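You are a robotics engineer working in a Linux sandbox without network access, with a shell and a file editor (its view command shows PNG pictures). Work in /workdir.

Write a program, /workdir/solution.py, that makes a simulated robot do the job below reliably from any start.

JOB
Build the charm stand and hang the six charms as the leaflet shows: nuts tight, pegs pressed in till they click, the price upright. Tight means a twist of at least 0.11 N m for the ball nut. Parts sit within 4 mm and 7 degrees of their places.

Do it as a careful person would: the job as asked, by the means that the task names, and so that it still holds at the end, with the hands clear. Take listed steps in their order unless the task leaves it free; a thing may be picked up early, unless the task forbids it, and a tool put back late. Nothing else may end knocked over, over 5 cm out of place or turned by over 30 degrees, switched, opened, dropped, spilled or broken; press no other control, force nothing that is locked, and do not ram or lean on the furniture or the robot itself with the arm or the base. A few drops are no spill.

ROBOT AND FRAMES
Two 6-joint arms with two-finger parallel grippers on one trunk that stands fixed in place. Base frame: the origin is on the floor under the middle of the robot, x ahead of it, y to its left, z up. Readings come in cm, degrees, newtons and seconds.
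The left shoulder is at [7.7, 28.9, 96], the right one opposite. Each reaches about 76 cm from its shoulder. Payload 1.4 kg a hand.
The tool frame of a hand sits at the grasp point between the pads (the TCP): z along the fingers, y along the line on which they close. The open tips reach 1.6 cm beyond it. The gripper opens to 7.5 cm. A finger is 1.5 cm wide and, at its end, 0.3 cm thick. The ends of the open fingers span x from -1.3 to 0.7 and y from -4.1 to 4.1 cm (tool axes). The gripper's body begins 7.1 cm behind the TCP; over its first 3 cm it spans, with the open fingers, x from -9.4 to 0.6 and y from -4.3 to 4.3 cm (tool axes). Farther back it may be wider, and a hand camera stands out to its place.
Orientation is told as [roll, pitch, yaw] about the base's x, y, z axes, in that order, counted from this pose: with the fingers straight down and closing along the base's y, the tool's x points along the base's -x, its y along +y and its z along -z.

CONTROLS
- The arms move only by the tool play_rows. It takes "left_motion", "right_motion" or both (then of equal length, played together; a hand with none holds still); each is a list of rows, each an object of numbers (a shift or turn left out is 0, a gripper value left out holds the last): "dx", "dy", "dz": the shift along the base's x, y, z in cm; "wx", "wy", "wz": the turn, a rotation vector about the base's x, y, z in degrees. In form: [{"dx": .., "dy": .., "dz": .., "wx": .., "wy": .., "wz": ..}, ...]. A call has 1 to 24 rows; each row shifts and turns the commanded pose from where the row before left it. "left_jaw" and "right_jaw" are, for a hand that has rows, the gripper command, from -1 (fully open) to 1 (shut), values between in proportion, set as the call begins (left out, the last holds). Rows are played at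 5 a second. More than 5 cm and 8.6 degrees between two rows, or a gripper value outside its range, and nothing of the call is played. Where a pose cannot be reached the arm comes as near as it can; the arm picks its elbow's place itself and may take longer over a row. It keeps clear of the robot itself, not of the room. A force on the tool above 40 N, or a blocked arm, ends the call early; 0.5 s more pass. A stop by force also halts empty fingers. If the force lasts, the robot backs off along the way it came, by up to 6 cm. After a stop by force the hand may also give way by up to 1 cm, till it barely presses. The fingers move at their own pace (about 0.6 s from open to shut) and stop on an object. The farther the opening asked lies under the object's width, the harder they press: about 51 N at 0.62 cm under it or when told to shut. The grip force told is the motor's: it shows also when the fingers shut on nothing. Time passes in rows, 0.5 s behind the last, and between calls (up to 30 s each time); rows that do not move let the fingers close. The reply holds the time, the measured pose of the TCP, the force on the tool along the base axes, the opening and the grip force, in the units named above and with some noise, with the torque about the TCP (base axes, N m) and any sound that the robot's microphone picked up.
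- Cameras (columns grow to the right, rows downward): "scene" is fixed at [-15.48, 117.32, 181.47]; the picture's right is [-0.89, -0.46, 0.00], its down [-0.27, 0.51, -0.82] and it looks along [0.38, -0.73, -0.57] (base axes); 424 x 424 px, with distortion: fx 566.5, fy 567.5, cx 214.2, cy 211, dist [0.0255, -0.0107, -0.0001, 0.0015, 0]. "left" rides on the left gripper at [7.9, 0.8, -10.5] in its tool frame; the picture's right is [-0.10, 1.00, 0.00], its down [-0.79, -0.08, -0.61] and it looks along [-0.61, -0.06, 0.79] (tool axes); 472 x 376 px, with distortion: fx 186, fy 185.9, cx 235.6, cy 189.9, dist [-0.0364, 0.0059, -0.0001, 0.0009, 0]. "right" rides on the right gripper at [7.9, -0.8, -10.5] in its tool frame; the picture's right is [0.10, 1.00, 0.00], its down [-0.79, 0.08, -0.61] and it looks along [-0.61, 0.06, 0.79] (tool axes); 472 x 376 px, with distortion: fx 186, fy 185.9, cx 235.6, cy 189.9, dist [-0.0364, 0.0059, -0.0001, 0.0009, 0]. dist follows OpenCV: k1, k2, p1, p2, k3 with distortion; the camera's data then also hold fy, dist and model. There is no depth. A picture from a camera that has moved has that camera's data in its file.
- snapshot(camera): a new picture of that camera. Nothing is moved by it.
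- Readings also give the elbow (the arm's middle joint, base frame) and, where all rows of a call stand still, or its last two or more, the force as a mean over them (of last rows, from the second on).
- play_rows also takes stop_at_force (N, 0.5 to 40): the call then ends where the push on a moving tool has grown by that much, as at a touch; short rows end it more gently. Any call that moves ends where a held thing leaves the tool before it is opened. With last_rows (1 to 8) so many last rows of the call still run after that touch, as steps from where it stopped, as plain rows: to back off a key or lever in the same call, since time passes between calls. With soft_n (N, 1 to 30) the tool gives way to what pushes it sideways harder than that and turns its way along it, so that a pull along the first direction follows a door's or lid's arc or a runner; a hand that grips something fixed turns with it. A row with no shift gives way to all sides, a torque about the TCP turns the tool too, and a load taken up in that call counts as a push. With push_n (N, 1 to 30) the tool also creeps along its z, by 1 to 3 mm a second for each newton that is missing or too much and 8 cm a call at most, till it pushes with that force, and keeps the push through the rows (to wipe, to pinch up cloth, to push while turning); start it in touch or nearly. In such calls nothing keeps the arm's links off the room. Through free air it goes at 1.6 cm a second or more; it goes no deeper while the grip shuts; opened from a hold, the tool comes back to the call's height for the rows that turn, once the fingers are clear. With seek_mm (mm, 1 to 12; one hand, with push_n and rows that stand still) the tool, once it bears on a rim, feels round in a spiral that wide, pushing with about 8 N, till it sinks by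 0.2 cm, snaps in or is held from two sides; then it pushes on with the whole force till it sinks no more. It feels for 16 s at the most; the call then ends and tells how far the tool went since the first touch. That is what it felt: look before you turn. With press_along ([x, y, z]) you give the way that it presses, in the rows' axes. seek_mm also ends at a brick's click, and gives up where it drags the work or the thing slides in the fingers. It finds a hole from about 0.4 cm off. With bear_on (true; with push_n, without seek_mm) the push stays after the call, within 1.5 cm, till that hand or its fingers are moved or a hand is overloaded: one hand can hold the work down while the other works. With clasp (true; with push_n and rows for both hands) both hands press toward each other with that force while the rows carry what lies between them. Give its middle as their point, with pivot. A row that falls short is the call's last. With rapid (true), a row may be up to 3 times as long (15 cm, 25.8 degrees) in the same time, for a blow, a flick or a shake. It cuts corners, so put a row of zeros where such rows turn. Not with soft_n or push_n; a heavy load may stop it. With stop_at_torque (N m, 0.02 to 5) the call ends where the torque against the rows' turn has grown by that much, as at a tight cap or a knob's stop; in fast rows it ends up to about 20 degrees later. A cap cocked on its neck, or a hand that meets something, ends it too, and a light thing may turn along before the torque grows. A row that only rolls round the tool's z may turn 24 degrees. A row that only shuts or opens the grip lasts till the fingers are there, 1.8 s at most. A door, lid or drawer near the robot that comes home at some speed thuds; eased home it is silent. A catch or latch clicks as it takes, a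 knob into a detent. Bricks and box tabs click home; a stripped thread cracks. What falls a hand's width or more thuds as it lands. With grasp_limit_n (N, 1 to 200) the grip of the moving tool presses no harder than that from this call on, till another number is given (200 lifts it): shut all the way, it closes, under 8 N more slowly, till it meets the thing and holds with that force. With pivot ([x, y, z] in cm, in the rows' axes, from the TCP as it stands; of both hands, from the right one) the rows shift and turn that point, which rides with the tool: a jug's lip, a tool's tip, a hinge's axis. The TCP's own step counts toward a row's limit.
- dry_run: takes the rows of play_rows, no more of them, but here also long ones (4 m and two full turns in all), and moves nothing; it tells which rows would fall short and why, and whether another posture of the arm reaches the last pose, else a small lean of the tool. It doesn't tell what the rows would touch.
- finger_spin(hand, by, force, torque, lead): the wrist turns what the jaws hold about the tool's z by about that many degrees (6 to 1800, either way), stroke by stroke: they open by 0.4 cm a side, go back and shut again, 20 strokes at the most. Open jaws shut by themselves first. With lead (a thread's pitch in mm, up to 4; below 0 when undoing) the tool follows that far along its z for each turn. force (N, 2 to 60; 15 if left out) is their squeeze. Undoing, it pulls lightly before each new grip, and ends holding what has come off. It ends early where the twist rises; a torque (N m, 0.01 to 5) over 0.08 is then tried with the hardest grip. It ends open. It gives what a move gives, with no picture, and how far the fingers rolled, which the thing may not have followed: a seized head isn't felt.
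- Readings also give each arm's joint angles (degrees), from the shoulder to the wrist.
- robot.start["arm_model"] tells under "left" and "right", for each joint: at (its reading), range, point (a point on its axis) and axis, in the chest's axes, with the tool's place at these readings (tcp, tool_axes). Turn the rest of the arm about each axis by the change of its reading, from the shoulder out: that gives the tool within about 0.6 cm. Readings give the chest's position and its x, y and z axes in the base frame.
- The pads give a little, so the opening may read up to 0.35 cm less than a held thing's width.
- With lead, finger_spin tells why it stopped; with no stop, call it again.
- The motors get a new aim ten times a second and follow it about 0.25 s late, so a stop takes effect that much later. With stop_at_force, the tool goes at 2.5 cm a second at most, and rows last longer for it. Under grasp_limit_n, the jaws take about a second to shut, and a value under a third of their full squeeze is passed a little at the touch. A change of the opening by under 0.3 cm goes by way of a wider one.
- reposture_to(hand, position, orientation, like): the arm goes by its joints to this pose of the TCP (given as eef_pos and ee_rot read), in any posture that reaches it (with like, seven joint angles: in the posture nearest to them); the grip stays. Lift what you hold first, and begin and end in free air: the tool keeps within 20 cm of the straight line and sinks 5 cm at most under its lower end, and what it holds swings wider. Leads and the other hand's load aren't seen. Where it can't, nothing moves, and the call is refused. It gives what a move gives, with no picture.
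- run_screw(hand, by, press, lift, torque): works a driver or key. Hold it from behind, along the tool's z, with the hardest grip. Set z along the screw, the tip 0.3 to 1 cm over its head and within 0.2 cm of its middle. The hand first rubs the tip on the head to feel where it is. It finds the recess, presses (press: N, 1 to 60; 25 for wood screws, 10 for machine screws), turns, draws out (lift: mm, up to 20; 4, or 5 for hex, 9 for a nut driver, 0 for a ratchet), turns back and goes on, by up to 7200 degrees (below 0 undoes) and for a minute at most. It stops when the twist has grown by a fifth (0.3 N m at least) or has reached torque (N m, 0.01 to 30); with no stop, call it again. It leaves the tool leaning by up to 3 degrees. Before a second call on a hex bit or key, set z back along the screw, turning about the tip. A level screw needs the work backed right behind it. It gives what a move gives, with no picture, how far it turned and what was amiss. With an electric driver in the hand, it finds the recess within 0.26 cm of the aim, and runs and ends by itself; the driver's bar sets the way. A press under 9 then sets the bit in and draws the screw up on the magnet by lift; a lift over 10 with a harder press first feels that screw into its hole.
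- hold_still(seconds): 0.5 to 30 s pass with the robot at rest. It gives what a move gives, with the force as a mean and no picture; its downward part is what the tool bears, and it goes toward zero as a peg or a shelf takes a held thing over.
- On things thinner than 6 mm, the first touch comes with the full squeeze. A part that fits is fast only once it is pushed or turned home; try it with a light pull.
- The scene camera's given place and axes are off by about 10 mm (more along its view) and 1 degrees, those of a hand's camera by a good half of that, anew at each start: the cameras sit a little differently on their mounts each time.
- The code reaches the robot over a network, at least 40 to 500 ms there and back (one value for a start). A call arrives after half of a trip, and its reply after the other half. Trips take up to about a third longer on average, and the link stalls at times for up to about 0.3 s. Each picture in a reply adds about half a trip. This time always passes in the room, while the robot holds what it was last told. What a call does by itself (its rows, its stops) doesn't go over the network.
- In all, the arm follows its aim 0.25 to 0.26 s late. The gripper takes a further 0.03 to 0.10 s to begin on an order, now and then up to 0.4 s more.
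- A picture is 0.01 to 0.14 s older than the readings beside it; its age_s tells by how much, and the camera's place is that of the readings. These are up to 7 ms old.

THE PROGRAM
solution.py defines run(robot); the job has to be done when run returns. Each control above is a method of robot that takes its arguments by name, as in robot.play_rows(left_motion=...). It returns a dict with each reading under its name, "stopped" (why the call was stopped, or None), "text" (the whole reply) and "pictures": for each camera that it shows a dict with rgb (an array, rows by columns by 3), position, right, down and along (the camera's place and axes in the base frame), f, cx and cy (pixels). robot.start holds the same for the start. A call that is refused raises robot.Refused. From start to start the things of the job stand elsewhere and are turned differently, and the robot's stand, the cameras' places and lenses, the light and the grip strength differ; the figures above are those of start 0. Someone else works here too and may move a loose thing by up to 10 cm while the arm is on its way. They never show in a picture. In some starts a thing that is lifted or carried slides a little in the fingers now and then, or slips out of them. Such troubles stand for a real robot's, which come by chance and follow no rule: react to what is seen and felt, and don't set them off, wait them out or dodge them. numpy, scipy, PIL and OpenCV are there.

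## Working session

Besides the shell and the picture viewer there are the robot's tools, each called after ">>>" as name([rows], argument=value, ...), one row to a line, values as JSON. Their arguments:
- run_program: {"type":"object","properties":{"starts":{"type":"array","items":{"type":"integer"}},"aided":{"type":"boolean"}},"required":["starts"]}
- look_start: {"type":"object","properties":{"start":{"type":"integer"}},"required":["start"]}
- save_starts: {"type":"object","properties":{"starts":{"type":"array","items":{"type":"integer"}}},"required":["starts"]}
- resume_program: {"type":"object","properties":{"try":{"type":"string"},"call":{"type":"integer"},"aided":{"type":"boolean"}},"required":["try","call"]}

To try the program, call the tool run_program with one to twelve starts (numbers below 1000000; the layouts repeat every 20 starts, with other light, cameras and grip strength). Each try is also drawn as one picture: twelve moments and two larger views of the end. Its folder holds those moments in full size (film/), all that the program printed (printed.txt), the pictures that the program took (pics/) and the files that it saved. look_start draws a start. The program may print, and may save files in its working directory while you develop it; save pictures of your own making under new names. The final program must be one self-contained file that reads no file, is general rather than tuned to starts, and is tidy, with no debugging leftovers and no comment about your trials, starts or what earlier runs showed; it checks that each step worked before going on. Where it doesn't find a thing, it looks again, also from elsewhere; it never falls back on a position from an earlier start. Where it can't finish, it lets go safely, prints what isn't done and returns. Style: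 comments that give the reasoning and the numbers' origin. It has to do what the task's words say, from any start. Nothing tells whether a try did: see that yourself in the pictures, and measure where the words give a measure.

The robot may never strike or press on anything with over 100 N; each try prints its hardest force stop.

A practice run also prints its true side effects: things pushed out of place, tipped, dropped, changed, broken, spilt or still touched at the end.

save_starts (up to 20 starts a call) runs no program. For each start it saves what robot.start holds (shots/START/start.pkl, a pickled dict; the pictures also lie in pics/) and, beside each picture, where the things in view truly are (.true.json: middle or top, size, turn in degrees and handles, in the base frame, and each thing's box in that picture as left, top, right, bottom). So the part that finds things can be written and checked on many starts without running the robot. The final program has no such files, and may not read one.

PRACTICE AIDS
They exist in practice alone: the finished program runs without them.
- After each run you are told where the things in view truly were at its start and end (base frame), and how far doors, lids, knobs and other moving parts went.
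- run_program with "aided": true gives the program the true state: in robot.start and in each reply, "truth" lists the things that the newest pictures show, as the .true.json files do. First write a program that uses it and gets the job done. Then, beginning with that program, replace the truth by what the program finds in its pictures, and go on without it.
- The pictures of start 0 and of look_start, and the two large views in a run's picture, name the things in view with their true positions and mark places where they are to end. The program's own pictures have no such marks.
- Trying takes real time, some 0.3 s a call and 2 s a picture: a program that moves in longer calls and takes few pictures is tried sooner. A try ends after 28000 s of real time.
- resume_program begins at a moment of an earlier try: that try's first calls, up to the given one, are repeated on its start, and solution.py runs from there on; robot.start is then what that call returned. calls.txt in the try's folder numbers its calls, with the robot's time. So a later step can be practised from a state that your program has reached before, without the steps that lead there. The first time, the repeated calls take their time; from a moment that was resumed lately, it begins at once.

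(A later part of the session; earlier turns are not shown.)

```bash
cd /workdir; cat src/60_grips.py src/65_looking.py
```

```text
# ---------------------------------------------------------------- choosing grips
# The stand is near the end of the arms' reach, so a grip that lifts a part often can't fit
# it. All grips are tried at both ends, and where none does for both, the part changes hands.

Grip = namedtuple("Grip", "pose width cost")               # the tool's pose in the part's frame
Hold = namedtuple("Hold", "cost hand grip turn approach")  # a grip on the part, turned in itself
GAP = 2.0    # the fingers come and go this much wider than the part
APPROACH = 4.0
LIFT = 3.5 * Z  # frees every part from its rack


def grips_at(point, axis, width, cost=0.0, depths=(0.0,)):
    """All grips that close along an axis, with the point that far beyond the middle of the pads."""
    for y, z, depth in itertools.product((axis, -axis), circle(axis, 72 if 0 < abs(axis[2]) < 0.5 else 36)[0], depths):
        R = np.column_stack([np.cross(y, z), y, z])
        yield Grip(pose(point - R @ [-0.35 + 0.45 * depth, 0, depth], R), width, cost + 0.5 * depth)


def spins(axis, count):
    return np.array([pose(R=rot(axis * 360 * i / count)) for i in range(count)])


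# Where each kind of part may be held: point, closing axis, width, cost and depths. From the front the
# header is held by its upper rear and lower front edge, so that the lower finger slopes up over the pegs.
GRIP_PLACES = {
    "post": [((0, 0, z), Y, 1.8, cost, (0.0, 0.8)) for z, cost in ((4, 0), (5.5, 0), (6.6, 0.1), (7.5, 0.2), (11.9, 0.6))],
    "rail": [((0, y, 1.6), X, 1.8, abs(y) / 8, (0.6,)) for y in (0, 3.5, -3.5)]
    + [((0, y, 1.2), Z, RAIL_HEIGHT, abs(y) / 4) for y in (0, 2, -2)],
    "nut": [((0, 0, 1.3), Y, 2.6, 0, (1.1,)), ((0, 0, 1.55), rot(15 * X) @ Y, 2.6, 2, (1.1,))],
    "price": [((0, 0, 3.6), Y, 6.0, 0.5, (0.3,)), ((0, 0, 3.8), X, 0.5, 0, (0.6,))]
    + [((0, y, 3.4), X, 0.5, 0.5, (0.6,)) for y in (2, -2)],
    "header": [((0, y, 3.3), X, 1.0, abs(y) / 5, (0.4,)) for y in (0, 4.6, -4.6)]
    + [((0, y, HEADER_HEIGHT / 2), rot(20 * Y) @ Z, 4.57, abs(y) / 5, (0.7,)) for y in (0, 1.5, -1.5)],
    "peg": [((-4.3, 0, 0), Y, 1.4, 0, (1.15,))],
    "charm": [((0, 0, 0), Y, 2 * RING, 0, (0.6,)), ((0, 0, -3.5), X, 0.8, 1, (0.6,))],
}
# The turns that leave a part looking the same.
SYMMETRY = {"post": spins(Z, 4), "rail": spins(Z, 1), "nut": spins(Z, 24), "price": spins(Z, 1),
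            "header": spins(Z, 1), "peg": spins(X, 24), "charm": spins(Z, 2)}


def strain(spare):
    """The cost of a posture that is that near to the end of a joint's range."""
    return np.maximum(1 - spare / 25, 0) ** 2 * 3


def cheapest(starts, ends):
    """The best pair of holds with the same hand and grip, or None."""
    pairs = [(a, b) for a in starts for b in ends if a.hand == b.hand and a.grip is b.grip]
    return min(pairs, key=lambda pair: pair[0].cost + pair[1].cost, default=None)


def grips_of(holds):
    return list({id(hold.grip): hold.grip for hold in holds}.values())


class Grips(Routes):
    """Finds the grips that reach, and the chain of them from where a part is to where it goes."""

    def __init__(self, robot):
        super().__init__(robot)
        self.known_grips = {}
        self.whim = 0.0                # after a failure, chance has this much say in the choice of a hold
        self.spots = np.zeros((0, 3))  # places on the table that are known to be free

    def grips(self, name):
        """The grips in which nothing but the pads touches the part."""
        shape = self[name].shape
        if shape not in self.known_grips:
            part = Obstacles([(shape, np.eye(4))])
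            self.known_grips[shape] = [
                grip for place in GRIP_PLACES[kind_of(name)] for grip in grips_at(*place)
                if part.room(self.gripper("left", grip.pose, grip.width + 0.5)) > 0.12
                and part.room(self.gripper("left", grip.pose, 0)[:1]) > 0.7]
        return self.known_grips[shape]

    def holds(self, name, place, out, grips=None, hands=HANDS, dislike=None, slack=GAP):
        """The ways to hold a part at a place and all along the shift out, the cheapest first.

        There has to be room for the fingers to open by slack."""
        grips = grips or self.grips(name)
        turns = SYMMETRY[kind_of(name)]
        others = self.obstacles(HANDS, [self[name]])
        part = Obstacles([(self[name].shape, place)])
        poses = (place @ turns)[None] @ np.array([grip.pose for grip in grips])[:, None]
        corners = np.vstack([apply(T, shape.corners) for shape, T in self.gripper("left", np.eye(4), 3)])
        above = (poses[..., 2, :3] @ corners.T).min(-1) + poses[..., 2, 3] > TABLE
        found = []
        for hand in hands:
            q = self.aim_at(hand, poses)
            spare = np.minimum(leeway(q), leeway(self.aim_at(hand, pose(out) @ poses)))
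            costs = strain(spare) + strain((q[..., 2] - JOINT_MIN[2]) / 2) + (dislike(hand, poses) if dislike else 0)
            costs[(spare < 5) | ~above] = np.inf
            for grip, row, cost in zip(grips, poses, costs):
                for i in np.argsort(cost)[:min(np.isfinite(cost).sum(), 10)]:
                    room, approach = self.way_in(hand, row[i], grip.width, slack, out, others, part)
                    if room > 0.2:
                        total = cost[i] + grip.cost + 4 * (1 - room) ** 2 + self.whim * self.random.random()
                        found.append(Hold(total, hand, grip, turns[i], approach))
                        break
        return sorted(found, key=lambda hold: hold.cost)

    def starts(self, name):
        return self.holds(name, self[name].pose, LIFT)

    def way_in(self, hand, T, width, slack, out, others, part):
        """The room that the open hand has at T, and the best shift by which to come and go."""
        opening = min(width + slack, OPEN)
        room = others.room(self.arm(hand, self.aim_at(hand, T), opening))
        if room > 0.2:
            room = min(room, others.room(self.gripper(hand, shifted(T, out), width)), others.room(self.gripper(hand, T, width)) + 0.1)
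        if room > 0.2:
            for approach in (-T[:3, 2], unit(unit(out) - T[:3, 2]), unit(out)):
                approach = APPROACH * unit(approach - (approach @ T[:3, 1]) * T[:3, 1])
                steps = [self.gripper(hand, shifted(T, share * approach), opening) for share in (0.4, 1)]
                if norm(approach) > 1 and leeway(self.aim_at(hand, shifted(T, approach))) > 3 and all(
                        others.room(step) > room - 0.1 and part.room(step) > 0.2 * slack for step in steps):
                    return room, approach
        return 0, None

    def meeting(self, name, giver, given, taken, margin):
        """Where in the air the other hand can take the part over with the grip taken, or None."""
        taker = OTHER[giver]

        def there_and_back(hand, grip):
            return [self.gripper(hand, grip.pose @ pose(-back * Z), min(grip.width + GAP, OPEN)) for back in (0, 1.5, APPROACH)]

        for hand, still, other in ((giver, given, taken), (taker, taken, given)):
            holding = Obstacles(self.gripper(hand, still.pose, still.width))
            part = Obstacles([(self[name].shape, np.eye(4))])
            if any(holding.room(step) < margin or part.room(step) < 0.4 for step in there_and_back(OTHER[hand], other)):
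                return None
        places = np.tile(np.eye(4), (2500, 1, 1))
        places[:, :3, :3] = Rotation.random(len(places), random_state=self.random).as_matrix()
        places[:, :3, 3] = self.random.uniform([34, -12, 86], [52, 12, 108], (len(places), 3))
        places = places @ pose(-given.pose[:3, 3])
        postures = [self.aim_at(hand, places @ grip.pose @ pose(-back * Z))
                    for back in (0, APPROACH) for hand, grip in ((giver, given), (taker, taken))]
        spare = np.min([leeway(q) for q in postures], 0)
        others = self.obstacles(HANDS, [self[name]])
        for i in np.argsort(-spare)[:min((spare > 8).sum(), 12)]:
            arms = self.arm(giver, postures[0][i], given.width), self.arm(taker, postures[1][i], OPEN)
            if others.room([*arms[0], *arms[1], (self[name].shape, places[i])], 3) > 2.5 and all(
                    Obstacles(a[:2]).room(b, 3) > 2.5 for a, b in (arms, arms[::-1])):
                return places[i]
        return None

    def passes(self, name, starts, ends, most=3000, margin=0.8):
        """The cheapest start, and a grip and place at which the other hand takes over for one of the ends."""
        pairs = sorted(((a, b) for a in starts for b in ends if a.hand != b.hand), key=lambda p: p[0].cost + p[1].cost)
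        turns = SYMMETRY[kind_of(name)]
        for start, end in pairs[:most]:
            for turn in turns[::math.ceil(len(turns) / 4)]:
                taken = end.grip._replace(pose=turn @ end.grip.pose)
                place = self.meeting(name, start.hand, start.grip, taken, margin)
                if place is not None:
                    return start, taken, place
        return None

    def resting_places(self, name):
        """Where a nut or a peg can be left for a moment: on what, and its pose there."""
        if kind_of(name) == "nut":
            return [(None, pose(spot)) for spot in self.spots[self.clearance(self.spots + Z, [self[name]]) > 4]]
        rack = self["peg rack"]
        taken = [peg.local[1, 3] for peg in self.family(rack)[1:]]
        return [(rack, pose(p)) for p in RACKS["peg rack"].values() if all(abs(p[1] - y) > 1 for y in taken)]

    def relay(self, name, starts, ends):
        """A start, and a hold and a place at which it can be set down and taken up again for one of the ends."""
        best = np.inf, None
        for base, local in self.resting_places(name):
            place = base.pose @ local if base else local
            pairs = [cheapest(holds, self.holds(name, place, LIFT, grips_of(holds))) if holds else None for holds in (starts, ends)]
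            if all(pairs):
                cost = sum(hold.cost for pair in pairs for hold in pair)
                best = min(best, (cost, (*pairs[0], (base, local))), key=lambda pair: pair[0])
        return best[1]

    def chain_of(self, name, starts, ends):
        """The hold to begin with, and the first change of grip after it with its place, if one is needed."""
        direct = cheapest(starts, ends)
        if direct:
            return direct[0], None, None
        # Nuts and pegs are too small for four fingers.
        found = (self.relay if kind_of(name) in ("nut", "peg") else self.passes)(name, starts, ends)
        if found:
            return found
        # There and back again, by way of any grip from which an end can be taken.
        for i in self.random.permutation(len(self.grips(name)))[:120]:
            for hand in {OTHER[end.hand] for end in ends[:6]}:
                middle = [Hold(0, hand, self.grips(name)[i], None, None)]
                found = self.passes(name, starts, middle, 4)
                if found and self.passes(name, middle, ends, 4):
                    return found
        found = self.passes(name, starts, ends, margin=0.35)
        if not found:
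            raise Failed("no way to hold it")
        return found
# ---------------------------------------------------------------- looking round

# Where the hands look from, as TCP, heading and lean: first from over the table's near
# edge, then to the sides and down behind the racks.
VIEWS = [("left", (30, 22, 104), -10, 25), ("right", (30, -22, 104), 5, 25),
         ("right", (32, -33, 104), -25, 18), ("left", (37, 30, 102), 5, 14),
         ("right", (36, -14, 100), 5, 16), ("left", (52, 24, 103), -5, 30), ("left", (36, 8, 102), -35, 16),
         ("right", (48, -28, 102), 0, 25), ("left", (60, 30, 100), -15, 35)]


class Looking(Grips):
    """Finds the kit and keeps up with it."""

    def __init__(self, robot):
        super().__init__(robot)
        self.seated = set()

    def accord(self, thing):
        """How well the last picture bore out a thing and what it carries; 1 if it showed too little.

        Long edges still agree when a thing has slid along them, so the worse direction counts."""
        family = self.family(thing)
        tally = sum(part.tally for part in family)
        return min((hits / seen for seen, hits in tally.T if seen >= 6 * len(family) ** 0.5), default=1.0)

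    def hits(self, things):
        return sum(thing.tally[1].sum() for thing in things)

    def strayed(self, pic, thing):
        """The new pose of a loose thing that the picture shows elsewhere, or None."""
        family, (x, y) = self.family(thing), thing.pose[:2, 3]
        nut = kind_of(thing.name) == "nut"
        places = table_grid(0.6 if nut else 1.0, (x - 12, x + 12), (y - 12, y + 12))
        places = places[self.clearance(places + Z, [thing]) > 1.0]
        headings = [0] if nut else heading(thing.pose) + np.arange(-18, 19, 6)
        T, rating = self.search(pic, [thing] + [part for part in family if part is not thing], places, headings)
        log("   strayed?", thing.name, self.accord(thing), rating, T is not None and gap(T, thing.pose))  #D
        if rating > (0.65 if nut else 0.45) and gap(T, thing.pose)[0] > 0.7:
            return flat(*T[:2, 3], heading(T))
        return None

    def follow(self, pic, wary=False):
        """Corrects the estimate by a picture. Where that fits badly, bolder explanations are tried."""
        things, before = list(self.things.values()), self.state()

        def try_out(change, about):
            nonlocal before
            after, hits = self.state(), self.hits(about)
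            self.restore(before)
            change()
            changed = self.state()
            self.fit(pic, things)
            if self.hits(about) > 1.1 * hits + 6:
                log("   BETTER", about[0].name if about is not things else "refit", hits, self.hits(about), about[0].pose[:2, 3])  #D
                before = changed
            else:
                self.restore(after)

        self.fit(pic, things)
        if self.hits(things) < 0.5 * sum(thing.seen for thing in things):
            try_out(lambda: self.doubt(self.tools[pic.hand], 5 * SLACK), things)
        for thing in [t for t in things if t.parent is None and self.accord(t) < (0.7 if wary else 0.4)]:
            T = self.strayed(pic, thing)
            if T is not None:
                try_out(lambda: self.put(thing.name, None, T, ON_TABLE), self.family(thing))

    def look(self, hand, wanted=(), wary=False):
        """Takes a picture, searches it for the wanted things and corrects the estimate by it."""
        pic = self.picture(hand)
        if hand not in self.seated and self.width[hand] > 7 and self.seat(pic):
            self.seated.add(hand)
        loose = [self[name] for name in LOOSE if name in self.things]
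        if loose and self.uncertainty(loose[0], self.eyes[hand])[3:].max() > 2:
            self.aim(pic, list(self.things.values()))
        for name in wanted:
            self.discover(pic, name)
        # Pictures from nearly the same place share their errors, so some doubt has to come back.
        for thing in self.things.values():
            self.cov[thing.rows, thing.rows] += self.surprise(thing) * 0.03 ** 2
        dump(self, pic)  #D
        self.follow(pic, wary)
        show(self, pic)  #D
        return pic

    def glance(self, *hands):
        """Looks with these hands, or both; each thing's tally is then that of all the pictures."""
        tallies = []
        for hand in hands or HANDS:
            self.look(hand)
            tallies.append([thing.tally for thing in self.things.values()])
        for thing, tally in zip(self.things.values(), np.sum(tallies, 0)):
            thing.tally = tally

    def doubt_after(self, hand, T, thing, other, points):
        """How unsure the thing's points would be against other after a look with the tool at T."""
        joints, pic = self.joints[hand], self.pictures[hand]
        things = [t for t in self.things.values() if t.under(self.root(thing)) or t.under(self.root(other))]
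        joints.read(self.aim_at(hand, T))
        marks = self.marks(pic, things)
        cov = self.cov.copy()
        cov[self.tools[hand].rows, self.tools[hand].rows] += np.diag(SLACK ** 2)
        if len(marks):
            _, _, depth, _, J = self.linearise(pic, things, marks)
            owner = marks[:, 12].astype(int)
            weight = 1 / ((0.3 ** 2 + (0.02 * pic.f[0] / depth) ** 2) * (1 + np.bincount(owner)[owner] / 30))
            cov = np.linalg.solve(np.eye(len(cov)) + cov @ (J.T * weight) @ J, cov)
        joints.read(self.q[hand])
        J = np.vstack([(carry(pose(-np.asarray(point))) @ self.relative(other, thing))[:3] for point in points])
        return math.sqrt(np.trace(J @ cov @ J.T) / len(points))

    def watch(self, hand, thing, other, points):
        """Takes a hand to where its camera tells most about the thing's points against other."""
        spots = apply(thing.pose, points)
        poses = []
        for yaw, lean, distance, aside, below in self.random.uniform([-80, 0, 14, -0.7, 0.1], [80, 75, 45, 0.7, 0.7], (1500, 5)):
            # The gripper fills the other half of the picture.
            eye = tool((0, 0, 0), yaw, lean) @ self.mounts[hand]
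            eye[:3, 3] = spots.mean(0) - distance * eye[:3, :3] @ unit([aside, -below, 1])
            poses.append(eye @ inv(self.mounts[hand]))
        poses = np.array(poses)
        postures = self.aim_at(hand, poses)
        obstacles = self.obstacles([hand])
        free = (T for T, q in zip(poses, postures) if leeway(q) > 6 and obstacles.room(self.arm(hand, q, OPEN), 4) > 3.5)
        ranked = sorted(itertools.islice(free, 40), key=lambda T: self.doubt_after(hand, T, thing, other, points))
        for T in ranked[:3]:
            try:
                return self.travel(hand, T, OPEN)
            except NoWay:
                pass

    def room(self):
        """The room's frame, which the racks are roughly square to."""
        headings = [heading(self[name].pose) for name in LOOSE[1:5] if name in self.things]
        return flat(0, 0, 45 * round(np.median(headings or 0) / 45), 0)

    def views(self):
        """Takes the hands to one view after another, the second time round a little elsewhere; yields the hand."""
        for scatter, (hand, place, yaw, lean) in itertools.product((0, 1), VIEWS):
            shift, turn = self.random.uniform(-1, 1, (2, 3)) * scatter * [[7, 7, 3], [20, 8, 0]]
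            with contextlib.suppress(NoWay):
                self.travel(hand, tool(place + shift, yaw + heading(self.room()) + turn[0], lean + turn[1]))
                yield hand

    def survey(self):
        """Looks from one place after another until each loose thing has been found and seen again."""
        proof = dict.fromkeys(LOOSE, 0)
        self.glide({hand: [self.aim_at(hand, tool(*view))] for hand, *view in VIEWS[:2]})
        for i, hand in enumerate(self.views()):
            pic = self.look(hand, [name for name in LOOSE if name not in self.things], wary=True)
            for name in [name for name in LOOSE if name in self.things and self[name].seen > 8]:
                accord = min(self.accord(self[name]), self[name].agreement)
                proof[name] = proof[name] + 1 if accord > 0.45 else min(proof[name] - 1, 1) if accord < 0.25 else proof[name]
                if proof[name] < 1 and accord < 0.25:
                    self.forget(name)
                    proof[name] = 0
            if "charm rack" in self.things:
                self.sort_charms(pic)
            log("survey", i, proof)  #D
            if i > 2 and min(proof.values()) > 1:
                break
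        missing = [name for name in LOOSE if name not in self.things]
        if missing:
            raise Failed("not found: " + ", ".join(missing))
        self.take_stock()

    def take_stock(self):
        """Enters what isn't kit: the room, and the leaflet behind the plinth."""
        room, rack = self.room(), self["charm rack"]
        self.furnish(room, min(WALL, apply(inv(room) @ rack.pose, rack.shape.corners)[:, 1].min() - 4))
        plinth = self["plinth"].pose
        if plinth[:3, 0] @ plinth[:3, 3] < 0:
            plinth = plinth @ pose(R=rot(180 * Z))
        # The leaflet leans back from 6 cm or more behind the plinth's middle, and behind any nut that lies there.
        nuts = apply(inv(plinth), [self[name].pose[:3, 3] for name in LOOSE[5:]])
        behind = max([6.5] + [x + 5 for x, y, _ in nuts if abs(y) < 21])
        self.fixed.append((bare_box((0, -17, 0), (3, 17, 25)), plinth @ pose(behind * X, rot(15 * Y))))
        self.spots = apply(self["rail"].pose, np.outer(np.arange(-14, 15, 4), Y))
```

```bash
cd /workdir; cat src/70_handling.py src/75_fitting.py
```

```text
# ---------------------------------------------------------------- taking and passing parts

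# The posts are a loose fit. Each is apt to lean sideways, lean back and rise by about this much.
WOBBLE = np.array([[0, 0, 0, 1.2, 0, 0], [0, 0, 0, 0, 2.0, 0], [0, 0, 0.15, 0, 0, 0]])
SEATED = np.array([0.03, 0.03, 0.05, 0.4, 0.4, 0.7])  # how exactly a part lies in its seat
AT_REST = {"post": np.array([0.035, 0.035, 0.03, 0.12, 0.12, 2.5]), "rail": np.array([0.05, 0.05, 0.03, 0.08, 0.4, 0.2])}


class Handling(Looking):
    """Picks parts up and passes them from hand to hand."""

    def __init__(self, robot):
        super().__init__(robot)
        self.homes = {}  # the parts that are on the stand, and the poses that they should have there
        self.held = {}   # each hand's width round its part
        self.origins = {}  # on what each part was, and where, before it was picked up

    def holder(self, name):
        return next((hand for hand in HANDS if self[name].parent is self.tools[hand]), None)

    def grip_on(self, name):
        return Grip(inv(self[name].local), self.width[self.holder(name)], 0)

    def jostle(self, thing, by):
        """Allows for a thing's having been pushed by about that much, with all that it stands on."""
        root = self.root(thing)
        if root.name in LOOSE:
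            self.doubt(root, ON_TABLE * by)
        if thing.name in self.homes and thing.name != "price":
            self.sway(self.frame() if "rail" in self.homes else [thing], min(by / 0.45, 0.9))

    def frame(self):
        return [self[name] for name in self.homes if kind_of(name) in AT_REST]

    def sway(self, parts, share):
        """Renews that share of the doubt about how the posts stand. Each takes its end of the rail along."""
        for part in parts:
            self.fade(part, self.homes[part.name], math.sqrt(1 - share ** 2))
            self.doubt(part, AT_REST[kind_of(part.name)] * share)
        for post in [part for part in parts if part.name != "rail"]:
            for wobble in WOBBLE * share:
                mode = np.zeros(len(self.cov))
                mode[post.rows] = wobble
                if "rail" in self.homes:
                    top = (carry(pose(-POST * Z)) @ wobble)[:3]
                    turn = np.degrees(np.cross(np.sign(post.local[1, 3]) * Y, top)) / (2 * POST_Y)
                    mode[self["rail"].rows] = [*top / 2, *turn + wobble[4] / 2 * Y]
                self.cov += np.outer(mode, mode)

    def rest(self):
        """Left alone, the posts stand upright on their shoulders."""
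        for part in self.frame():
            self.put(part.name, part.parent, self.homes[part.name], AT_REST[kind_of(part.name)])

    def settle(self, hand, T, within, tries=3, point=(0, 0, 0)):
        """Goes to T, and again while the tool's point comes to rest too far off."""
        for _ in range(tries):
            self.move(hand, T)
            if norm(apply(self.tools[hand].pose, point) - apply(T, point)) < within:
                return

    def clasp(self, name, hand, grip):
        """Shuts the fingers on a part, which then rides on this hand."""
        self.jaws(hand, 0, grasp_limit_n=200)
        log("  clasp", name, hand, self.width[hand], "of", grip.width)  #D
        # Round a peg they read 0.15 cm less than its head; more means that their tips have the rack's ribs.
        most = grip.width + (-0.03 if kind_of(name) == "peg" else 0.4)
        if kind_of(name) == "peg" and self.width[hand] > most:
            self.jaws(hand, grip.width + GAP)
            self.withdraw(hand, -0.35 * self[name].pose[:3, 0])
            self.jaws(hand, 0)
        self.jostle(self[name], 0.2)
        if not max(grip.width - 0.4, 0.12) < self.width[hand] < most:
            raise Failed("the fingers missed it")
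        self.held[hand] = self.width[hand]
        # The pads have squared the part and brought it to their middle.
        G = inv(self[name].pose) @ self.tools[hand].pose
        axis = grip.pose[:3, 1]
        G = turned(G, np.degrees(np.cross(G[:3, 1], axis)), G[:3, 3])
        G = shifted(G, axis * (axis @ (grip.pose[:3, 3] - G[:3, 3])))
        self.put(name, self.tools[hand], inv(G), np.zeros(6))
        self.loosen(name, 1)

    def feel(self, name):
        """Makes sure that a part is still between the fingers."""
        hand = self.holder(name)
        if self.width[hand] < max(self.held[hand] - 0.45, 0.08):
            self.forget(name)
            raise Failed("it has slipped out")

    def loosen(self, name, by):
        """Allows for a held part's having slid or swivelled between the pads."""
        thing = self[name]
        A = carry(inv(thing.local)) * IN_FINGERS * by
        self.cov[thing.rows, thing.rows] += A @ A.T

    def reach_in(self, name, hand, grip, approach):
        """Brings the open hand round a part, by way of a look from the shift approach."""
        def target():
            return self[name].pose @ grip.pose

        def check():
            before = target()
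            self.look(hand)
            log("  CHECK", name, self[name].seen, self[name].agreement)  #D
            if gap(before, target())[0] > 1.5:
                raise Failed("it has been moved")

        self.travel(hand, shifted(target(), approach), grip.width + GAP)
        check()
        self.exits[hand] = approach
        self.move(hand, shifted(target(), 0.5 * approach))
        check()
        self.settle(hand, target(), 0.25)
        log("  at grip", (inv(target()) @ self.tools[hand].pose)[:3, 3], rotvec(inv(target()) @ self.tools[hand].pose))  #D

    def pick(self, name, hold):
        hand, grip = hold.hand, hold.grip._replace(pose=hold.turn @ hold.grip.pose)
        rack, local = self[name].parent, self[name].local
        self.origins[name] = rack, local
        self.reach_in(name, hand, grip, hold.approach)
        self.clasp(name, hand, grip)
        low = self[name].pose
        self.exits[hand] = LIFT
        self.withdraw(hand, LIFT)
        self.look(hand)
        rise = self[name].pose[2, 3] - low[2, 3]
        log("  PICKED", name, self[name].seen, self[name].agreement, rise)  #D
        if rack and self.width[hand] < 0.08:
            self.put(name, rack, local, 3 * IN_RACK)
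            raise Failed("it has slipped out")
        self.feel(name)
        if rise < 1.8 and rack:
            # It has slid far down the fingers and is still in its slot, so it is put back.
            self.withdraw(hand, -rise * Z, 0.4)
            self.jaws(hand, grip.width + GAP)
            self.put(name, rack, local, 3 * IN_RACK)
            raise Failed("it has slid in the fingers")
        if rise < 2.6:
            self.withdraw(hand, LIFT - rise * Z)

    def grab(self, name, hold, force):
        """Takes hold of a part that stays where it is."""
        self.reach_in(name, hold.hand, hold.grip._replace(pose=hold.turn @ hold.grip.pose), hold.approach)
        self.jaws(hold.hand, 0, grasp_limit_n=force)
        self.jostle(self[name], 0.3)
        if abs(self.width[hold.hand] - hold.grip.width) > 0.5:
            raise Failed("the fingers missed it")

    def leave(self, hand, approach, slack=GAP):
        """Opens the fingers and draws them away from the stand."""
        self.ease(hand)
        self.jaws(hand, self.width[hand] + slack, grasp_limit_n=200)
        self.exits[hand] = approach
        self.withdraw(hand, approach)
        del self.exits[hand]
        self.busy.discard(hand)
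        self.jostle(self["plinth"], 0.3)
        self.rest()

    def hand_over(self, name, grip, place):
        giver = self.holder(name)
        taker = OTHER[giver]
        self.travel(giver, place @ inv(self[name].local))
        self.feel(name)
        self.look(giver)
        self.reach_in(name, taker, grip, -APPROACH * (place @ grip.pose)[:3, 2])
        self.clasp(name, taker, grip)
        self.jaws(giver, self.width[giver] + GAP)
        self.exits[giver] = -APPROACH * self.tools[giver].pose[:3, 2]
        self.withdraw(giver, self.exits[giver])
        self.exits.clear()
        self.look(taker)
        self.park(giver)

    def set_down(self, name, hold, base, local):
        hand = hold.hand

        def above(height):
            return shifted((base.pose @ local if base else local) @ hold.turn, height * Z) @ inv(self[name].local)

        self.travel(hand, above(2.0))
        self.feel(name)
        for height in (0.9, 0.3):
            self.look(hand)
            self.settle(hand, above(height), 0.12)
        self.move(hand, above(-0.2), pace=0.4, free=False)
        self.ease(hand)
        self.jaws(hand, self.width[hand] + GAP)
        self.put(name, base, local if base else flat(*self[name].pose[:2, 3], 0), [0.3, 0.3, 0, 0, 0, 0])
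        self.withdraw(hand, hold.approach)
        self.look(hand)
        self.park(hand)

    def lay_down(self, hand):
        """Lets go of the hand's load where it lies lowest on a free part of the table."""
        obstacles, back = self.obstacles([hand]), inv(self.tools[hand].pose)
        load = [(thing.shape, back @ thing.pose) for thing in self.load(hand)]
        options = []
        for spot, *angles in itertools.product(self.spots[::2], range(-90, 91, 30), range(0, 91, 15), range(-90, 91, 30)):
            T = tool(spot, *angles)
            part = [(shape, T @ local) for shape, local in load]
            heights = [apply(B, shape.corners)[:, 2] for shape, B in part + self.gripper(hand, T, self.width[hand] + GAP)]
            rise = TABLE + 0.4 - np.concatenate(heights).min()
            options.append((heights[0].mean() + rise, shifted(T, rise * Z)))
        for _, T in sorted(options, key=lambda option: option[0]):
            q = self.aim_at(hand, T)
            if leeway(q) > 8 and obstacles.room(self.arm(hand, q, OPEN)[:3] + [(shape, T @ local) for shape, local in load]) > 0.3:
                self.travel(hand, shifted(T, LIFT))
                self.withdraw(hand, -LIFT, 0.6)
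                self.jaws(hand, self.width[hand] + GAP)
                self.forget(self.load(hand)[0].name)
                return self.withdraw(hand, 2 * LIFT)
        raise Failed("no room to lay it down")
# ---------------------------------------------------------------- putting parts in

# Where a part goes: on which thing, its pose there, the way out and how deep it goes in.
# Each of its leading points, the tips, has a mouth: a point on some thing.
# Let go there, it settles by so much.
Seat = namedtuple("Seat", "base local out depth tips mouths settles", defaults=[0.0])
HOVER = 0.5
PITCH, THREAD = 0.1, 0.62  # the studs' M6 thread, and how far a nut goes on it
DROP = RING - 0.24 - 0.4  # a ring of 0.24 cm wire sinks by this much onto a peg of 0.4 cm radius
HANG = 1.8   # how far from the rail the leaflet shows the charms
CATCH = 0.08  # about how far off its middle a chamfered hole still takes a part


class Fitting(Handling):
    """Brings a part to its seat and feels it in."""

    def goal(self, seat):
        return self[seat.base].pose @ seat.local

    def outward(self, seat):
        return self[seat.base].pose[:3, :3] @ seat.out

    def offsets(self, name, seat):
        """From each mouth to its tip."""
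        return apply(self[name].pose, seat.tips) - [apply(self[thing].pose, point) for thing, point in seat.mouths]

    def heights(self, name, seat):
        return self.offsets(name, seat) @ self.outward(seat)

    def tool_for(self, name, seat, height, aside=0):
        """The tool's pose that has the tips that far before their mouths."""
        goal = self.goal(seat)
        mouths = [apply(self[thing].pose, point) for thing, point in seat.mouths]
        shift = np.mean(mouths - apply(goal, seat.tips), axis=0) + height * self.outward(seat) + aside
        return shifted(goal, shift) @ inv(self[name].local)

    def end_holds(self, name, seat, lift=0.0, **limits):
        """The holds in which the part can be brought to within lift of its seat."""
        out = self.outward(seat)
        return self.holds(name, shifted(self.goal(seat), lift * out), (seat.depth + 1.5 - lift) * out, **limits)

    def fetch(self, name, seat, **limits):
        """Gets the part into a hand that can fit it, and returns that hold."""
        ends = self.end_holds(name, seat, **limits)
        for _ in range(6):
            hand = self.holder(name)
            if hand:
                grip = self.grip_on(name)
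                fitting = self.end_holds(name, seat, **{**limits, "grips": [grip], "hands": [hand]})
                if fitting:
                    self.relabel(name, inv(fitting[0].turn))
                    return fitting[0]
                starts = [Hold(0, hand, grip, np.eye(4), None)]
            else:
                starts = self.starts(name)
            start, change, place = self.chain_of(name, starts, ends)
            log("PLAN", name, start.hand, start.grip.pose[:3, 3], start.grip.pose[:3, 2], type(change).__name__)  #D
            if not hand:
                self.pick(name, start)
            elif isinstance(change, Hold):
                self.set_down(name, change, *place)
            else:
                self.hand_over(name, change, place)
        raise Failed("no grip for its place")

    def relabel(self, name, turn):
        """Counts a symmetric part as turned in itself."""
        thing, A = self[name], carry(inv(turn))
        thing.local = thing.local @ turn
        self.cov[thing.rows] = A @ self.cov[thing.rows]
        self.cov[:, thing.rows] = self.cov[:, thing.rows] @ A.T

    def tip_motions(self, name, seat):
        """How each tip moves with each joint."""
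        hand = self.holder(name)
        _, points, axes = self.joints[hand].links(self.q[hand])
        return [np.radians(np.cross(axes, tip - points)).T for tip in apply(self[name].pose, seat.tips)]

    def landing(self, name, seat, error):
        """Where the tips will meet their mouths, and how that changes with each joint.

        From above they come by the shoulder alone, which is the smoothest joint."""
        out, motions, places = self.outward(seat), [], []
        for J, offset in zip(self.tip_motions(name, seat), self.offsets(name, seat) - error):
            way = J[:, 1] if out[2] > 0.7 else out
            project = np.eye(3) - np.outer(way, out) / (way @ out)
            motions.append(project @ J)
            places.append(project @ offset)
        return np.vstack(motions), np.array(places)

    def line_up(self, name, seat, height, error, within=0.06):
        """Inches the tips in line with their mouths, and that far before them."""
        hand, out = self.holder(name), self.outward(seat)
        # The height matters less. A degree of tilt matters as much as 0.3 mm, and more on a long part.
        weight = max(0.03, 0.006 * self[name].shape.solids[0][2])
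        for attempt in range(10):
            J, places = self.landing(name, seat, error)
            high = (self.offsets(name, seat) - error) @ out - height
            log("    line", places.ravel(), high)  #D
            J = np.vstack([J, 0.3 * out @ self.tip_motions(name, seat), weight * jacobian(hand, self.q[hand])[3:]])
            tilt = weight * rotvec(self[name].pose @ inv(self.goal(seat)))
            step = surest_step(J, np.hstack([places.ravel(), 0.3 * high, tilt]), self.q[hand])
            lined = np.linalg.norm(places, axis=1).max() < within * (1 + attempt / 6)
            if not step.any() or lined and -0.25 < high.mean() < (0.5 if out[2] > 0.7 else 0.2) and norm(tilt) < 0.15:
                return
            self.inch(hand, step)

    def dip(self, name, seat, by):
        """Lowers the part by the shoulder, with the other joints braced against the touch."""
        hand, J = self.holder(name), np.mean(self.tip_motions(name, seat), axis=0)
        self.inch(hand, np.eye(6)[1] * by / -J[2, 1], -0.5 * np.tanh(J[2] / 0.1))

    def bear_down(self, name, seat, error):
        """Lowers the tips to 0.6 cm past their mouths, or till they bear on the rims with a newton, and rubs them there."""
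        for _ in range(3):
            self.dip(name, seat, (self.offsets(name, seat) - error)[:, 2].max() + 0.6)
            if (self.offsets(name, seat) - error)[:, 2].max() < 0.15:
                break
        self.wiggle(self.holder(name))

    def guesses(self, name, seat, count=500):
        """Errors that the estimate of the tips may have, most of all along the sight of the hand that holds them."""
        thing, eye = self[name], self.eyes[self.holder(name)]
        J = np.vstack([thing.pose[:3, :3] @ (carry(pose(-np.asarray(tip))) @ self.relative(self[base], thing))[:3]
                       for tip, (base, _) in zip(seat.tips, seat.mouths)])
        errors = self.random.multivariate_normal(np.zeros(len(J)), 0.5 * J @ self.cov @ J.T, count).reshape(count, -1, 3)
        sight = unit(apply(thing.pose, seat.tips).mean(0) - eye.pose[:3, 3])
        return errors + self.random.normal(size=(count, 1, 1)) * 0.14 * sight + self.random.normal(size=(count, 1, 3)) * 0.05

    def bring(self, name, seat, height):
        """Carries the part to that far before its opening."""
        hand, before = self.holder(name), self.goal(seat)
        self.travel(hand, self.tool_for(name, seat, height))
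        self.feel(name)
        self.look(hand)
        self.exits[hand] = (seat.depth + 1) * self.outward(seat)
        if gap(before, self.goal(seat))[0] > 1.5:
            raise Failed("the stand has been moved")

    def hover(self, name, seat):
        """Brings the part to its opening, and the other hand's camera to where it sees that best."""
        other = OTHER[self.holder(name)]
        self.bring(name, seat, 1.8)
        self.watch(other, self[name], self[seat.base], seat.tips)
        self.look(other)

    def review(self, name, seat, by=0.1):
        """Looks with both cameras at a part that may have pushed the stand by that much, and returns its offsets."""
        self.feel(name)
        self.jostle(self[seat.mouths[0][0]], by)
        self.loosen(name, 0.25)
        self.glance()
        return self.offsets(name, seat)

    def peck(self, name, seat, error):
        """Lowers the tips past their mouths. Returns which went in; unless all did, it rises again."""
        self.bear_down(name, seat, error)
        offsets = self.review(name, seat)
        # A part that sticks in the mouth looks much like one on the rim, so that gets a second nudge.
        if -0.42 < (offsets - error)[:, 2].max() < -0.15:
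            self.dip(name, seat, 0.5)
            self.wiggle(self.holder(name))
            offsets = self.review(name, seat)
        sunk = ((offsets - error)[:, 2] < -0.36) & (np.linalg.norm(offsets[:, :2], axis=1) < 0.9)
        if not sunk.all():
            self.dip(name, seat, -HOVER - 0.2)
            self.rest()
        return sunk, offsets

    def enter(self, name, seat, probe):
        """Probes with the part until it goes into its opening, and returns how far aside it then seems to be.

        Each miss rules out the errors with which it would have gone in, and tells the rim's height."""
        hand, out = self.holder(name), self.outward(seat)
        rubbed = unit(self.tip_motions(name, seat)[0][:, 0]) * (out[2] > 0.7)

        def chance(misses):
            """That a tip goes in when it lands so far off; along the rubbing it may be farther."""
            misses = misses - 0.6 * (misses @ rubbed)[..., None] * rubbed
            return np.exp(-0.5 * (np.linalg.norm(np.cross(misses, out), axis=-1) / CATCH) ** 2)

        self.move(hand, self.tool_for(name, seat, HOVER + 0.2))
        self.glance()
        errors = self.guesses(name, seat)
        odds, near = np.ones(len(errors)), chance(errors[:, None] - errors).min(-1)
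        for attempt in range(9):
            best = near[(near @ odds).argmax()] * odds
            error = np.tensordot(best / best.sum(), errors, 1)
            self.line_up(name, seat, HOVER, error)
            log("  lined", self.offsets(name, seat).ravel(), self.uncertainty(self[name], self[seat.base], seat.tips[0])[:3], "elbow", self.q[hand][2])  #D
            landing = self.landing(name, seat, error)[1] + error
            sunk, offsets = probe(name, seat, error)
            log("PECK", name, attempt, sunk, error.ravel(), offsets.ravel(), truth(name.split()[0])[:2])  #D
            if sunk.all():
                return offsets.mean(0) - (offsets.mean(0) @ out) * out
            caught = chance(landing - errors)
            odds *= np.where(sunk, caught + 0.05, 1 - 0.8 * caught).prod(1)
            odds *= np.exp(-0.5 * (((offsets - errors) @ out)[:, ~sunk].min(1) / (0.06 * (1 + attempt))) ** 2) + 0.01
        raise Failed("it doesn't go in")

    def let_go(self, name, seat, hold, slack=GAP, short=0.0):
        """Leaves the part that far short of its seat, draws the hand away and sees whether the part has stayed."""
        self.homes[name] = seat.local
        self.put(name, self[seat.base], shifted(seat.local, short * seat.out), SEATED)
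        self.leave(hold.hand, hold.approach, slack)
        self.doubt(self[name], np.r_[np.abs(seat.out) * 0.3, 0, 0, 0])
        self.glance()
        log("PLACED", name, self[name].seen, self[name].agreement, (inv(seat.local) @ self[name].local)[:3, 3], rotvec(inv(seat.local) @ self[name].local), truth(name.split()[0])[:2], truth("plinth"))  #D
        self.rest()
        if self[name].seen > 15 and self[name].agreement < 0.2 and kind_of(name) != "peg":
            del self.homes[name]
            self.forget(name)
            raise Failed("it hasn't stayed")

    def shows(self, name, base, local):
        """Whether a close look finds a part at that pose; if so, it is entered there."""
        thing = self.put(name, base, local, [0.3, 0.3, 0.1, 1, 1, 1] if base else 0.5 * ON_TABLE)
        for hand in sorted(HANDS, key=lambda hand: norm(thing.pose[:3, 3] - arm_base(hand))):
            self.watch(hand, thing, self.root(thing), [0 * X])
            self.look(hand)
            log("  SHOWS", name, base and base.name, thing.seen, thing.agreement)  #D
            if thing.seen > 15:
                break
        if thing.seen > 8 and thing.agreement > 0.35:
            return True
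        self.forget(name)
        return False

    def find(self, name, seat):
        """Looks for a part that has got away: in its seat, and where it came from."""
        if seat and self.shows(name, self[seat.base], shifted(seat.local, seat.settles * Z)):
            self.homes[name] = shifted(seat.local, min(seat.settles, 0) * Z)
        elif not self.shows(name, *self.origins[name]):
            raise Failed(f"the {name} is lost")

    def sink(self, name, seat, hold, aside):
        """Lowers a part that has entered, with a light push at the end. Its weight does the last millimetres."""
        self.move(hold.hand, self.tool_for(name, seat, -seat.depth, aside), pace=0.5, free=False)
        for _ in range(2):
            self.push({hold.hand: (-3 * self.outward(seat), apply(self[name].pose, seat.tips).mean(0))})
            heights = self.review(name, seat, 0.15)[:, 2]
            log("  sunk", heights + seat.depth)  #D
            if heights.max() < 0.45 - seat.depth:
                return self.let_go(name, seat, hold)
            self.wiggle(hold.hand)
        raise Failed("it sticks")

    def tilted(self, seat, hand, angle):
        """The seats of a part's two tips when it is tilted by an angle, so that the one far from the hand leads."""
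        order = (0, 1) if hand == "right" else (1, 0)
        tilt = turned(seat.local, (order[0] - order[1]) * angle * X, seat.local[:3, 3])
        return [seat._replace(local=tilt, tips=[seat.tips[k]], mouths=[seat.mouths[k]]) for k in order]

    def install(self, name, seat):
        hold = self.fetch(name, seat)
        self.hover(name, seat)
        self.sink(name, seat, hold, self.enter(name, seat, self.peck))

    def bridge(self, name, seat):
        """Both studs are seldom met at once, so the rail is tilted and goes on one after the other."""
        hold = self.fetch(name, seat)
        ends = self.tilted(seat, hold.hand, 2.8)  # by 1.4 cm over its length
        self.hover(name, ends[0])
        self.enter(name, ends[0], self.peck)
        # The first post now leans wherever the rail goes.
        post = ends[0].mouths[0][0]
        home = self.homes.pop(post)
        try:
            self.doubt(self[post], 1.5 * WOBBLE.sum(0))
            self.watch(OTHER[hold.hand], self[name], self[seat.base], ends[1].tips)
            aside = self.enter(name, ends[1], self.peck)
        finally:
            self.homes[post] = home
        self.rest()
        self.sink(name, seat, hold, aside)

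    def slot_in(self, name, seat):
        """The slot is only 1 mm longer than the board, so one corner goes in first, and then against the slot's end."""
        hold = self.fetch(name, seat)
        corner = self.tilted(seat, hold.hand, 6)[0]
        (base, end), = corner.mouths
        inward = -np.sign(end[1]) * Y
        corner = corner._replace(mouths=[(base, end + 0.6 * inward)])
        self.hover(name, corner)
        aside = self.enter(name, corner, self.peck)
        inward = self[base].pose[:3, :3] @ inward
        aside = aside - (aside @ inward + 0.25) * inward
        self.move(hold.hand, self.tool_for(name, corner, -0.8, aside - 0.6 * inward), pace=0.3, free=False)
        self.sink(name, seat, hold, aside)


def post_seat(side):
    hole = (POST_X, side * POST_Y, PLINTH_TOP)
    return Seat("plinth", pose(hole), Z, TENON, [-TENON * Z], [("plinth", hole)])


def rail_seat(left, right):
    return Seat("plinth", pose((POST_X, 0, PLINTH_TOP + POST)), Z, STUD, [POST_Y * Y, -POST_Y * Y],
                [(post, (POST + STUD) * Z) for post in (left, right)])


def nut_seat(side):
    stud = (0, side * POST_Y, STUD)
    return Seat("rail", pose((0, side * POST_Y, RAIL_HEIGHT)), Z, STUD - RAIL_HEIGHT, [0 * Z], [("rail", stud)], THREAD)


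def price_seat():
    return Seat("plinth", pose((SLOT_X, 0, PLINTH_TOP - SLOT_DEPTH)), Z, SLOT_DEPTH, [3 * Y, -3 * Y],
                [("plinth", (SLOT_X, y, PLINTH_TOP)) for y in (3, -3)])


def peg_seat(i):
    hole = (-0.9, peg_y(i), PEG_Z)
    return Seat("rail", pose(hole), -X, PIN, [PIN * X], [("rail", hole)])


def charm_seat(i):
    """The ring round the middle of its peg; its mouth is the peg's head."""
    return Seat("rail", pose((-0.9 - HANG, peg_y(i), PEG_Z)), -X, -PEG_END - HANG, [0 * X],
                [("rail", (-0.9 + PEG_END, peg_y(i), PEG_Z))], -DROP)


def header_seat():
    return Seat("rail", pose(RAIL_HEIGHT * Z), Z, DOWEL, [(0, y, -DOWEL) for y in (DOWEL_Y, -DOWEL_Y)],
                [("rail", (0, y, RAIL_HEIGHT)) for y in (DOWEL_Y, -DOWEL_Y)])
```

```bash
cd /workdir; cat src/80_nuts.py src/85_pegs.py
```

```text
# ---------------------------------------------------------------- the nuts
# The studs are too far off for the fingers to point down at them, so finger_spin is of no use.
# The hand lies nearly level instead and swings round the stud like a spanner.

NUT_MIDDLE, NUT_WIDTH = 1.1 * Z, 2.6
TIGHT = 0.16  # N m, safely over the 0.11 that is asked for


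class Nuts(Fitting):
    """Starts the nuts on their studs and screws them down."""

    def catch_thread(self, name, seat, error):
        """Dips the nut onto the stud. If the thread has caught, the post follows a light pull."""
        self.bear_down(name, seat, error)
        low, before = self.review(name, seat), self[name].pose[2, 3]
        self.dip(name, seat, -0.7)
        self.jostle(self["rail"], 0.4)
        self.glance()
        rise = self[name].pose[2, 3] - before
        log("  pulled", low.ravel(), self.offsets(name, seat).ravel(), rise, truth("post"))  #D
        return (self.offsets(name, seat) - low)[:, 2] < rise / 2, low

    def start_nut(self, name, seat):
        hold = self.fetch(name, seat, lift=THREAD)
        self.hover(name, seat)
        self.enter(name, seat, self.catch_thread)
        self.dip(name, seat, 0.8)
        self.let_go(name, seat, hold, short=THREAD)

    def spanner(self, name, yaw):
        return tool(apply(self[name].pose, NUT_MIDDLE), yaw, 83) @ pose((-0.05, 0, -0.3))

    def sweep(self, name):
        """The hand and the two headings of the widest swing round a nut, up to 90 degrees."""
        others, best = self.obstacles(HANDS), (0, None, [])
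        for hand in HANDS:
            run = []
            for yaw in range(-150, 131, 5):
                q = self.aim_at(hand, self.spanner(name, yaw))
                run = run + [yaw] if leeway(q) > 12 and others.room(self.arm(hand, q, OPEN)[:3], 2) > 1.5 else []
                best = max(best, (len(run), hand, run), key=lambda found: found[0])
        count, hand, run = best
        if count < 5:
            raise Failed("out of reach")
        spare = max(run[-1] - run[0] - 90, 0) / 2
        return hand, run[-1] - spare, run[0] + spare

    def swing(self, hand, name, yaws, heights):
        """Commands that take the hand round the nut through these headings, at these heights over its grip."""
        poses = [shifted(self.spanner(name, yaw), height * Z) for yaw, height in np.broadcast(yaws, heights)]
        return self.lead(hand, self.straight(hand, poses), 4.4)[0]

    def steady(self, hand, name):
        """The stand would turn with a tight nut, so this hand holds the other post if it can reach that."""
        post = max(POSTS, key=lambda post: gap(self[post].pose, self[name].pose)[0])
        for hold in self.holds(post, self[post].pose, 0 * Z, hands=[hand])[:1]:
            self.grab(post, hold, 12)
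            self.busy.add(hand)
            return hold
        self.park(hand)
        return None

    def tighten(self, name):
        """Turns the nut clockwise until it is down and the twist has stopped the hand twice."""
        hand, first, last = self.sweep(name)
        nut, home = self[name], self.homes[name]
        steadying = self.steady(OTHER[hand], name)
        self.travel(hand, shifted(self.spanner(name, first), 2.5 * Z), NUT_WIDTH + GAP)
        self.exits[hand] = 2.5 * Z
        stops, misses, idle, sure = 0, 0, 0, False
        for stroke in range(45):
            if not sure or stroke % 3 == 0:
                self.look(hand)
            if gap(self.tools[hand].pose, self.spanner(name, first))[0] > 0.25:
                self.settle(hand, self.spanner(name, first), 0.25, 2)
            # So light a grip slips before the thread can strip, but only well over the twist that is needed.
            self.jaws(hand, 0, grasp_limit_n=16 + 2 * min(idle, 3))
            turn, stopped, height = 0.0, False, nut.local[2, 3] - home[2, 3]
            if abs(self.width[hand] - NUT_WIDTH) < 0.35:
                before = self.tools[hand].pose
                stopped = self.play({hand: self.swing(hand, name, np.linspace(first, last, 10)[1:], 0)}, 1, stop_at_torque=TIGHT)
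                turn = -rotvec(self.tools[hand].pose @ inv(before))[2]
            else:
                misses += 1
            log("STROKE", name, stroke, turn, stopped, self.width[hand], height, [(t[2], t[3]) for t in truth("nut")], truth("plinth"))  #D
            nut.local = shifted(home, max(height - PITCH * turn / 360, 0) * Z)
            stops += stopped and height < 0.15
            idle += height < 0.02 and turn > 0
            sure = turn > 0 and height > 0.08 and NUT_WIDTH - self.width[hand] < 0.25
            if stops > 1 or idle > 5 or misses > 5:
                break
            # The fingers open while the hand rests for three rows, and then go back over the rail.
            back = self.swing(hand, name, np.linspace(first - turn, first, 9)[[0, *range(9), 8]], [0.3, *[1.0] * 9, 0])
            self.play({hand: [self.q[hand] + self.lag[hand].mean(0)] * 3 + back}, 2, {hand: NUT_WIDTH + GAP})
            self.jostle(nut, 0.15 if sure else 0.3)
            self.doubt(nut, [0, 0, 0.015, 0, 0, 0])
        self.leave(hand, 2.5 * Z)
        if steadying:
            self.leave(steadying.hand, steadying.approach)
        self.look(hand)
        if stops < 2 and idle < 6:
            raise Failed("it doesn't get tight")
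        self.put(name, self["rail"], home, SEATED * [1, 1, 1, 0, 0, 0])
# ---------------------------------------------------------------- the pegs
# A peg clicks at 10 to 15 N, but the stand slides at 1.3 N. So the other hand lays its shut
# fingers over the rail's rear edge and presses back and down by as much as the peg is pushed.

PUSHES = (7, 14, 18, 23, 28)


def tilting(tilt):
    """A peg is held with the fingers as nearly along it as can be, and the hand tilted so far to its own side."""
    return lambda hand, poses: 3 * (1 - poses[..., 0, 2]) + 2 * np.abs(poses[..., 2, 1] + tilt * SIDE[hand])


class Pegs(Nuts):
    """Presses the pegs in."""

    def hook(self, name, seat, hand, T):
        """The cost, pose and point of touch of the hand that backs the rail, while hand has the peg home at T."""
        other, rail = OTHER[hand], self["rail"]
        presser = []
        for shift in (0 * X, (PIN + 1.5) * self.outward(seat)):
            presser += self.arm(hand, self.aim_at(hand, shifted(T, shift)), 3.4) + [(self[name].shape, shifted(self.goal(seat), shift))]
        presser, beam = Obstacles(presser), Obstacles([(rail.shape, rail.pose)])
        things = Obstacles(self.fixed + [(t.shape, t.pose) for t in self.things.values() if t not in (rail, self[name])])
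        found = []
        for aside, yaw, lean, roll in itertools.product(range(-1, 7), range(20, 71, 10), range(40, 71, 5), (-30, 0, 30)):
            edge = np.array([0.9, seat.local[1, 3] + SIDE[other] * aside, RAIL_HEIGHT])
            G = tool(edge, -SIDE[other] * yaw, lean, SIDE[other] * roll) @ pose((-0.7, 0, 0.3))
            spare = leeway(self.aim_at(other, rail.pose @ G))
            if spare > 6:
                # A touch beside the peg turns the stand, and fingers that cross the edge steeply hold best.
                slope = math.degrees(math.atan2(-G[2, 2], G[0, 2]))
                found.append((0.7 * abs(aside) + 0.1 * abs(slope - 55) + 0.01 * abs(roll) + strain(spare), G, edge))
        for cost, G, edge in sorted(found, key=lambda f: f[0]):
            bodies = self.arm(other, self.aim_at(other, rail.pose @ G), 0)
            if presser.room(bodies, 2) > 1.3 and things.room(bodies) > 0.6 and beam.room(bodies[:3]) > 0.9:
                return cost, G, edge
        return np.inf, None, None

    def pressing(self, name, seat, hand, grips):
        """The cost, and the hand's tilt, of pressing a peg into a hole in one of these grips while the other hand backs the rail."""
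        for tilt in (0.8, 1.0, 0.4, 0.0):
            for end in self.end_holds(name, seat, hands=[hand], grips=grips, dislike=tilting(tilt))[:1]:
                cost = end.cost + self.hook(name, seat, hand, self.goal(seat) @ end.turn @ end.grip.pose)[0]
                if np.isfinite(cost):
                    return cost + abs(tilt - 0.8), tilt
        return 99.0, 0.0

    def next_hole(self):
        """The seat, peg, hand and tilt to go on with. A hand reaches only some pegs and holes, so all are shared out at once."""
        spare = [name for name in RACKS["peg rack"] if name not in self.homes]
        done = [T[1, 3] for name, T in self.homes.items() if kind_of(name) == "peg"]
        seats = [peg_seat(i) for i in range(6) if peg_y(i) not in done]
        picks = [[Hold(0, self.holder(name), self.grip_on(name), None, None)] if self.holder(name) else self.starts(name) for name in spare]
        grips = grips_of(sum(picks, []))
        fits = np.array([[self.pressing(spare[0], seat, hand, grips) for hand in HANDS] for seat in seats])
        # A peg that the hand can't reach has to be brought nearer by the other one.
        takes = np.array([[min([hold.cost for hold in holds if hold.hand == hand], default=9) for hand in HANDS] for holds in picks])
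        costs = fits[:, None, :, 0] + takes
        pairs = list(zip(*linear_sum_assignment(costs.min(2))))
        log("  peg plans", fits[..., 0].T.round(1).tolist(), takes.T.round(1).tolist())  #D
        # The outer holes come first, while the hands have most room.
        i, j = next((pair for pair in pairs if self.holder(spare[pair[1]])), max(pairs[0], pairs[-1], key=lambda pair: costs[pair].min()))
        k = costs[i, j].argmin()
        if costs[i, j, k] > 99:
            raise NoWay("out of reach")
        return seats[i], spare[j], HANDS[k], fits[i, k, 1]

    def press_peg(self, count):
        """Sees to it that so many pegs are in."""
        if sum(kind_of(name) == "peg" for name in self.homes) >= count:
            return
        seat, name, hand, tilt = self.next_hole()
        hold = self.fetch(name, seat, hands=[hand], dislike=tilting(tilt))
        hand, other, rail = hold.hand, OTHER[hold.hand], self["rail"]
        _, G, edge = self.hook(name, seat, hand, self.tool_for(name, seat, -PIN))
        if G is None:
            raise Failed("no room to back the rail")

        def probe(name, seat, error):
            for height in (0.1, -0.35):
                self.line_up(name, seat, height, error, 0.08)
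            log("  touched", self.offsets(name, seat).ravel())  #D
            postures = dict(self.q)
            for force in PUSHES:
                out = self.outward(seat)
                self.push({hand: (-force * out, apply(self[name].pose, PIN * X)),
                           other: (force * (out - Z), apply(rail.pose, edge))}, postures)
                if "snap" in self.sounds:
                    log("  snapped", force)  #D
                    self.ease(hand, other)
                    return np.array([True]), self.offsets(name, seat)
                # At half the force that makes it click, the pin should be a third of the way in.
                if force in PUSHES[::2]:
                    offsets = self.review(name, seat, 0.25)
                    log("  pressed", force, offsets.ravel())  #D
                    if (offsets[0] - error[0]) @ out > -0.1 - force / 50 or norm(np.cross(offsets[0], out)) > 0.5:
                        break
            self.ease(hand, other)
            self.withdraw(hand, (0.9 - offsets[0] @ out) * out, 0.5)
            self.review(name, seat, 0.3)
            if gap(self.tools[other].pose, rail.pose @ G)[0] > 0.5:
                self.withdraw(other, 1.2 * Z)
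                self.settle(other, rail.pose @ G, 0.2, 2)
                self.review(name, seat, 0.2)
            return np.array([False]), offsets

        self.bring(name, seat, 2.0)
        self.travel(other, shifted(rail.pose @ G, 2.2 * Z), 0.01)
        self.look(other)
        self.exits[other] = 3 * Z
        self.settle(other, rail.pose @ G, 0.2, 2)
        self.jostle(rail, 0.3)
        self.sounds = ""
        self.enter(name, seat, probe)
        self.let_go(name, seat, hold)
        self.put(name, rail, seat.local, SEATED * 0.5)
        self.withdraw(other, self.exits.pop(other))
        self.jostle(self["plinth"], 0.2)
```

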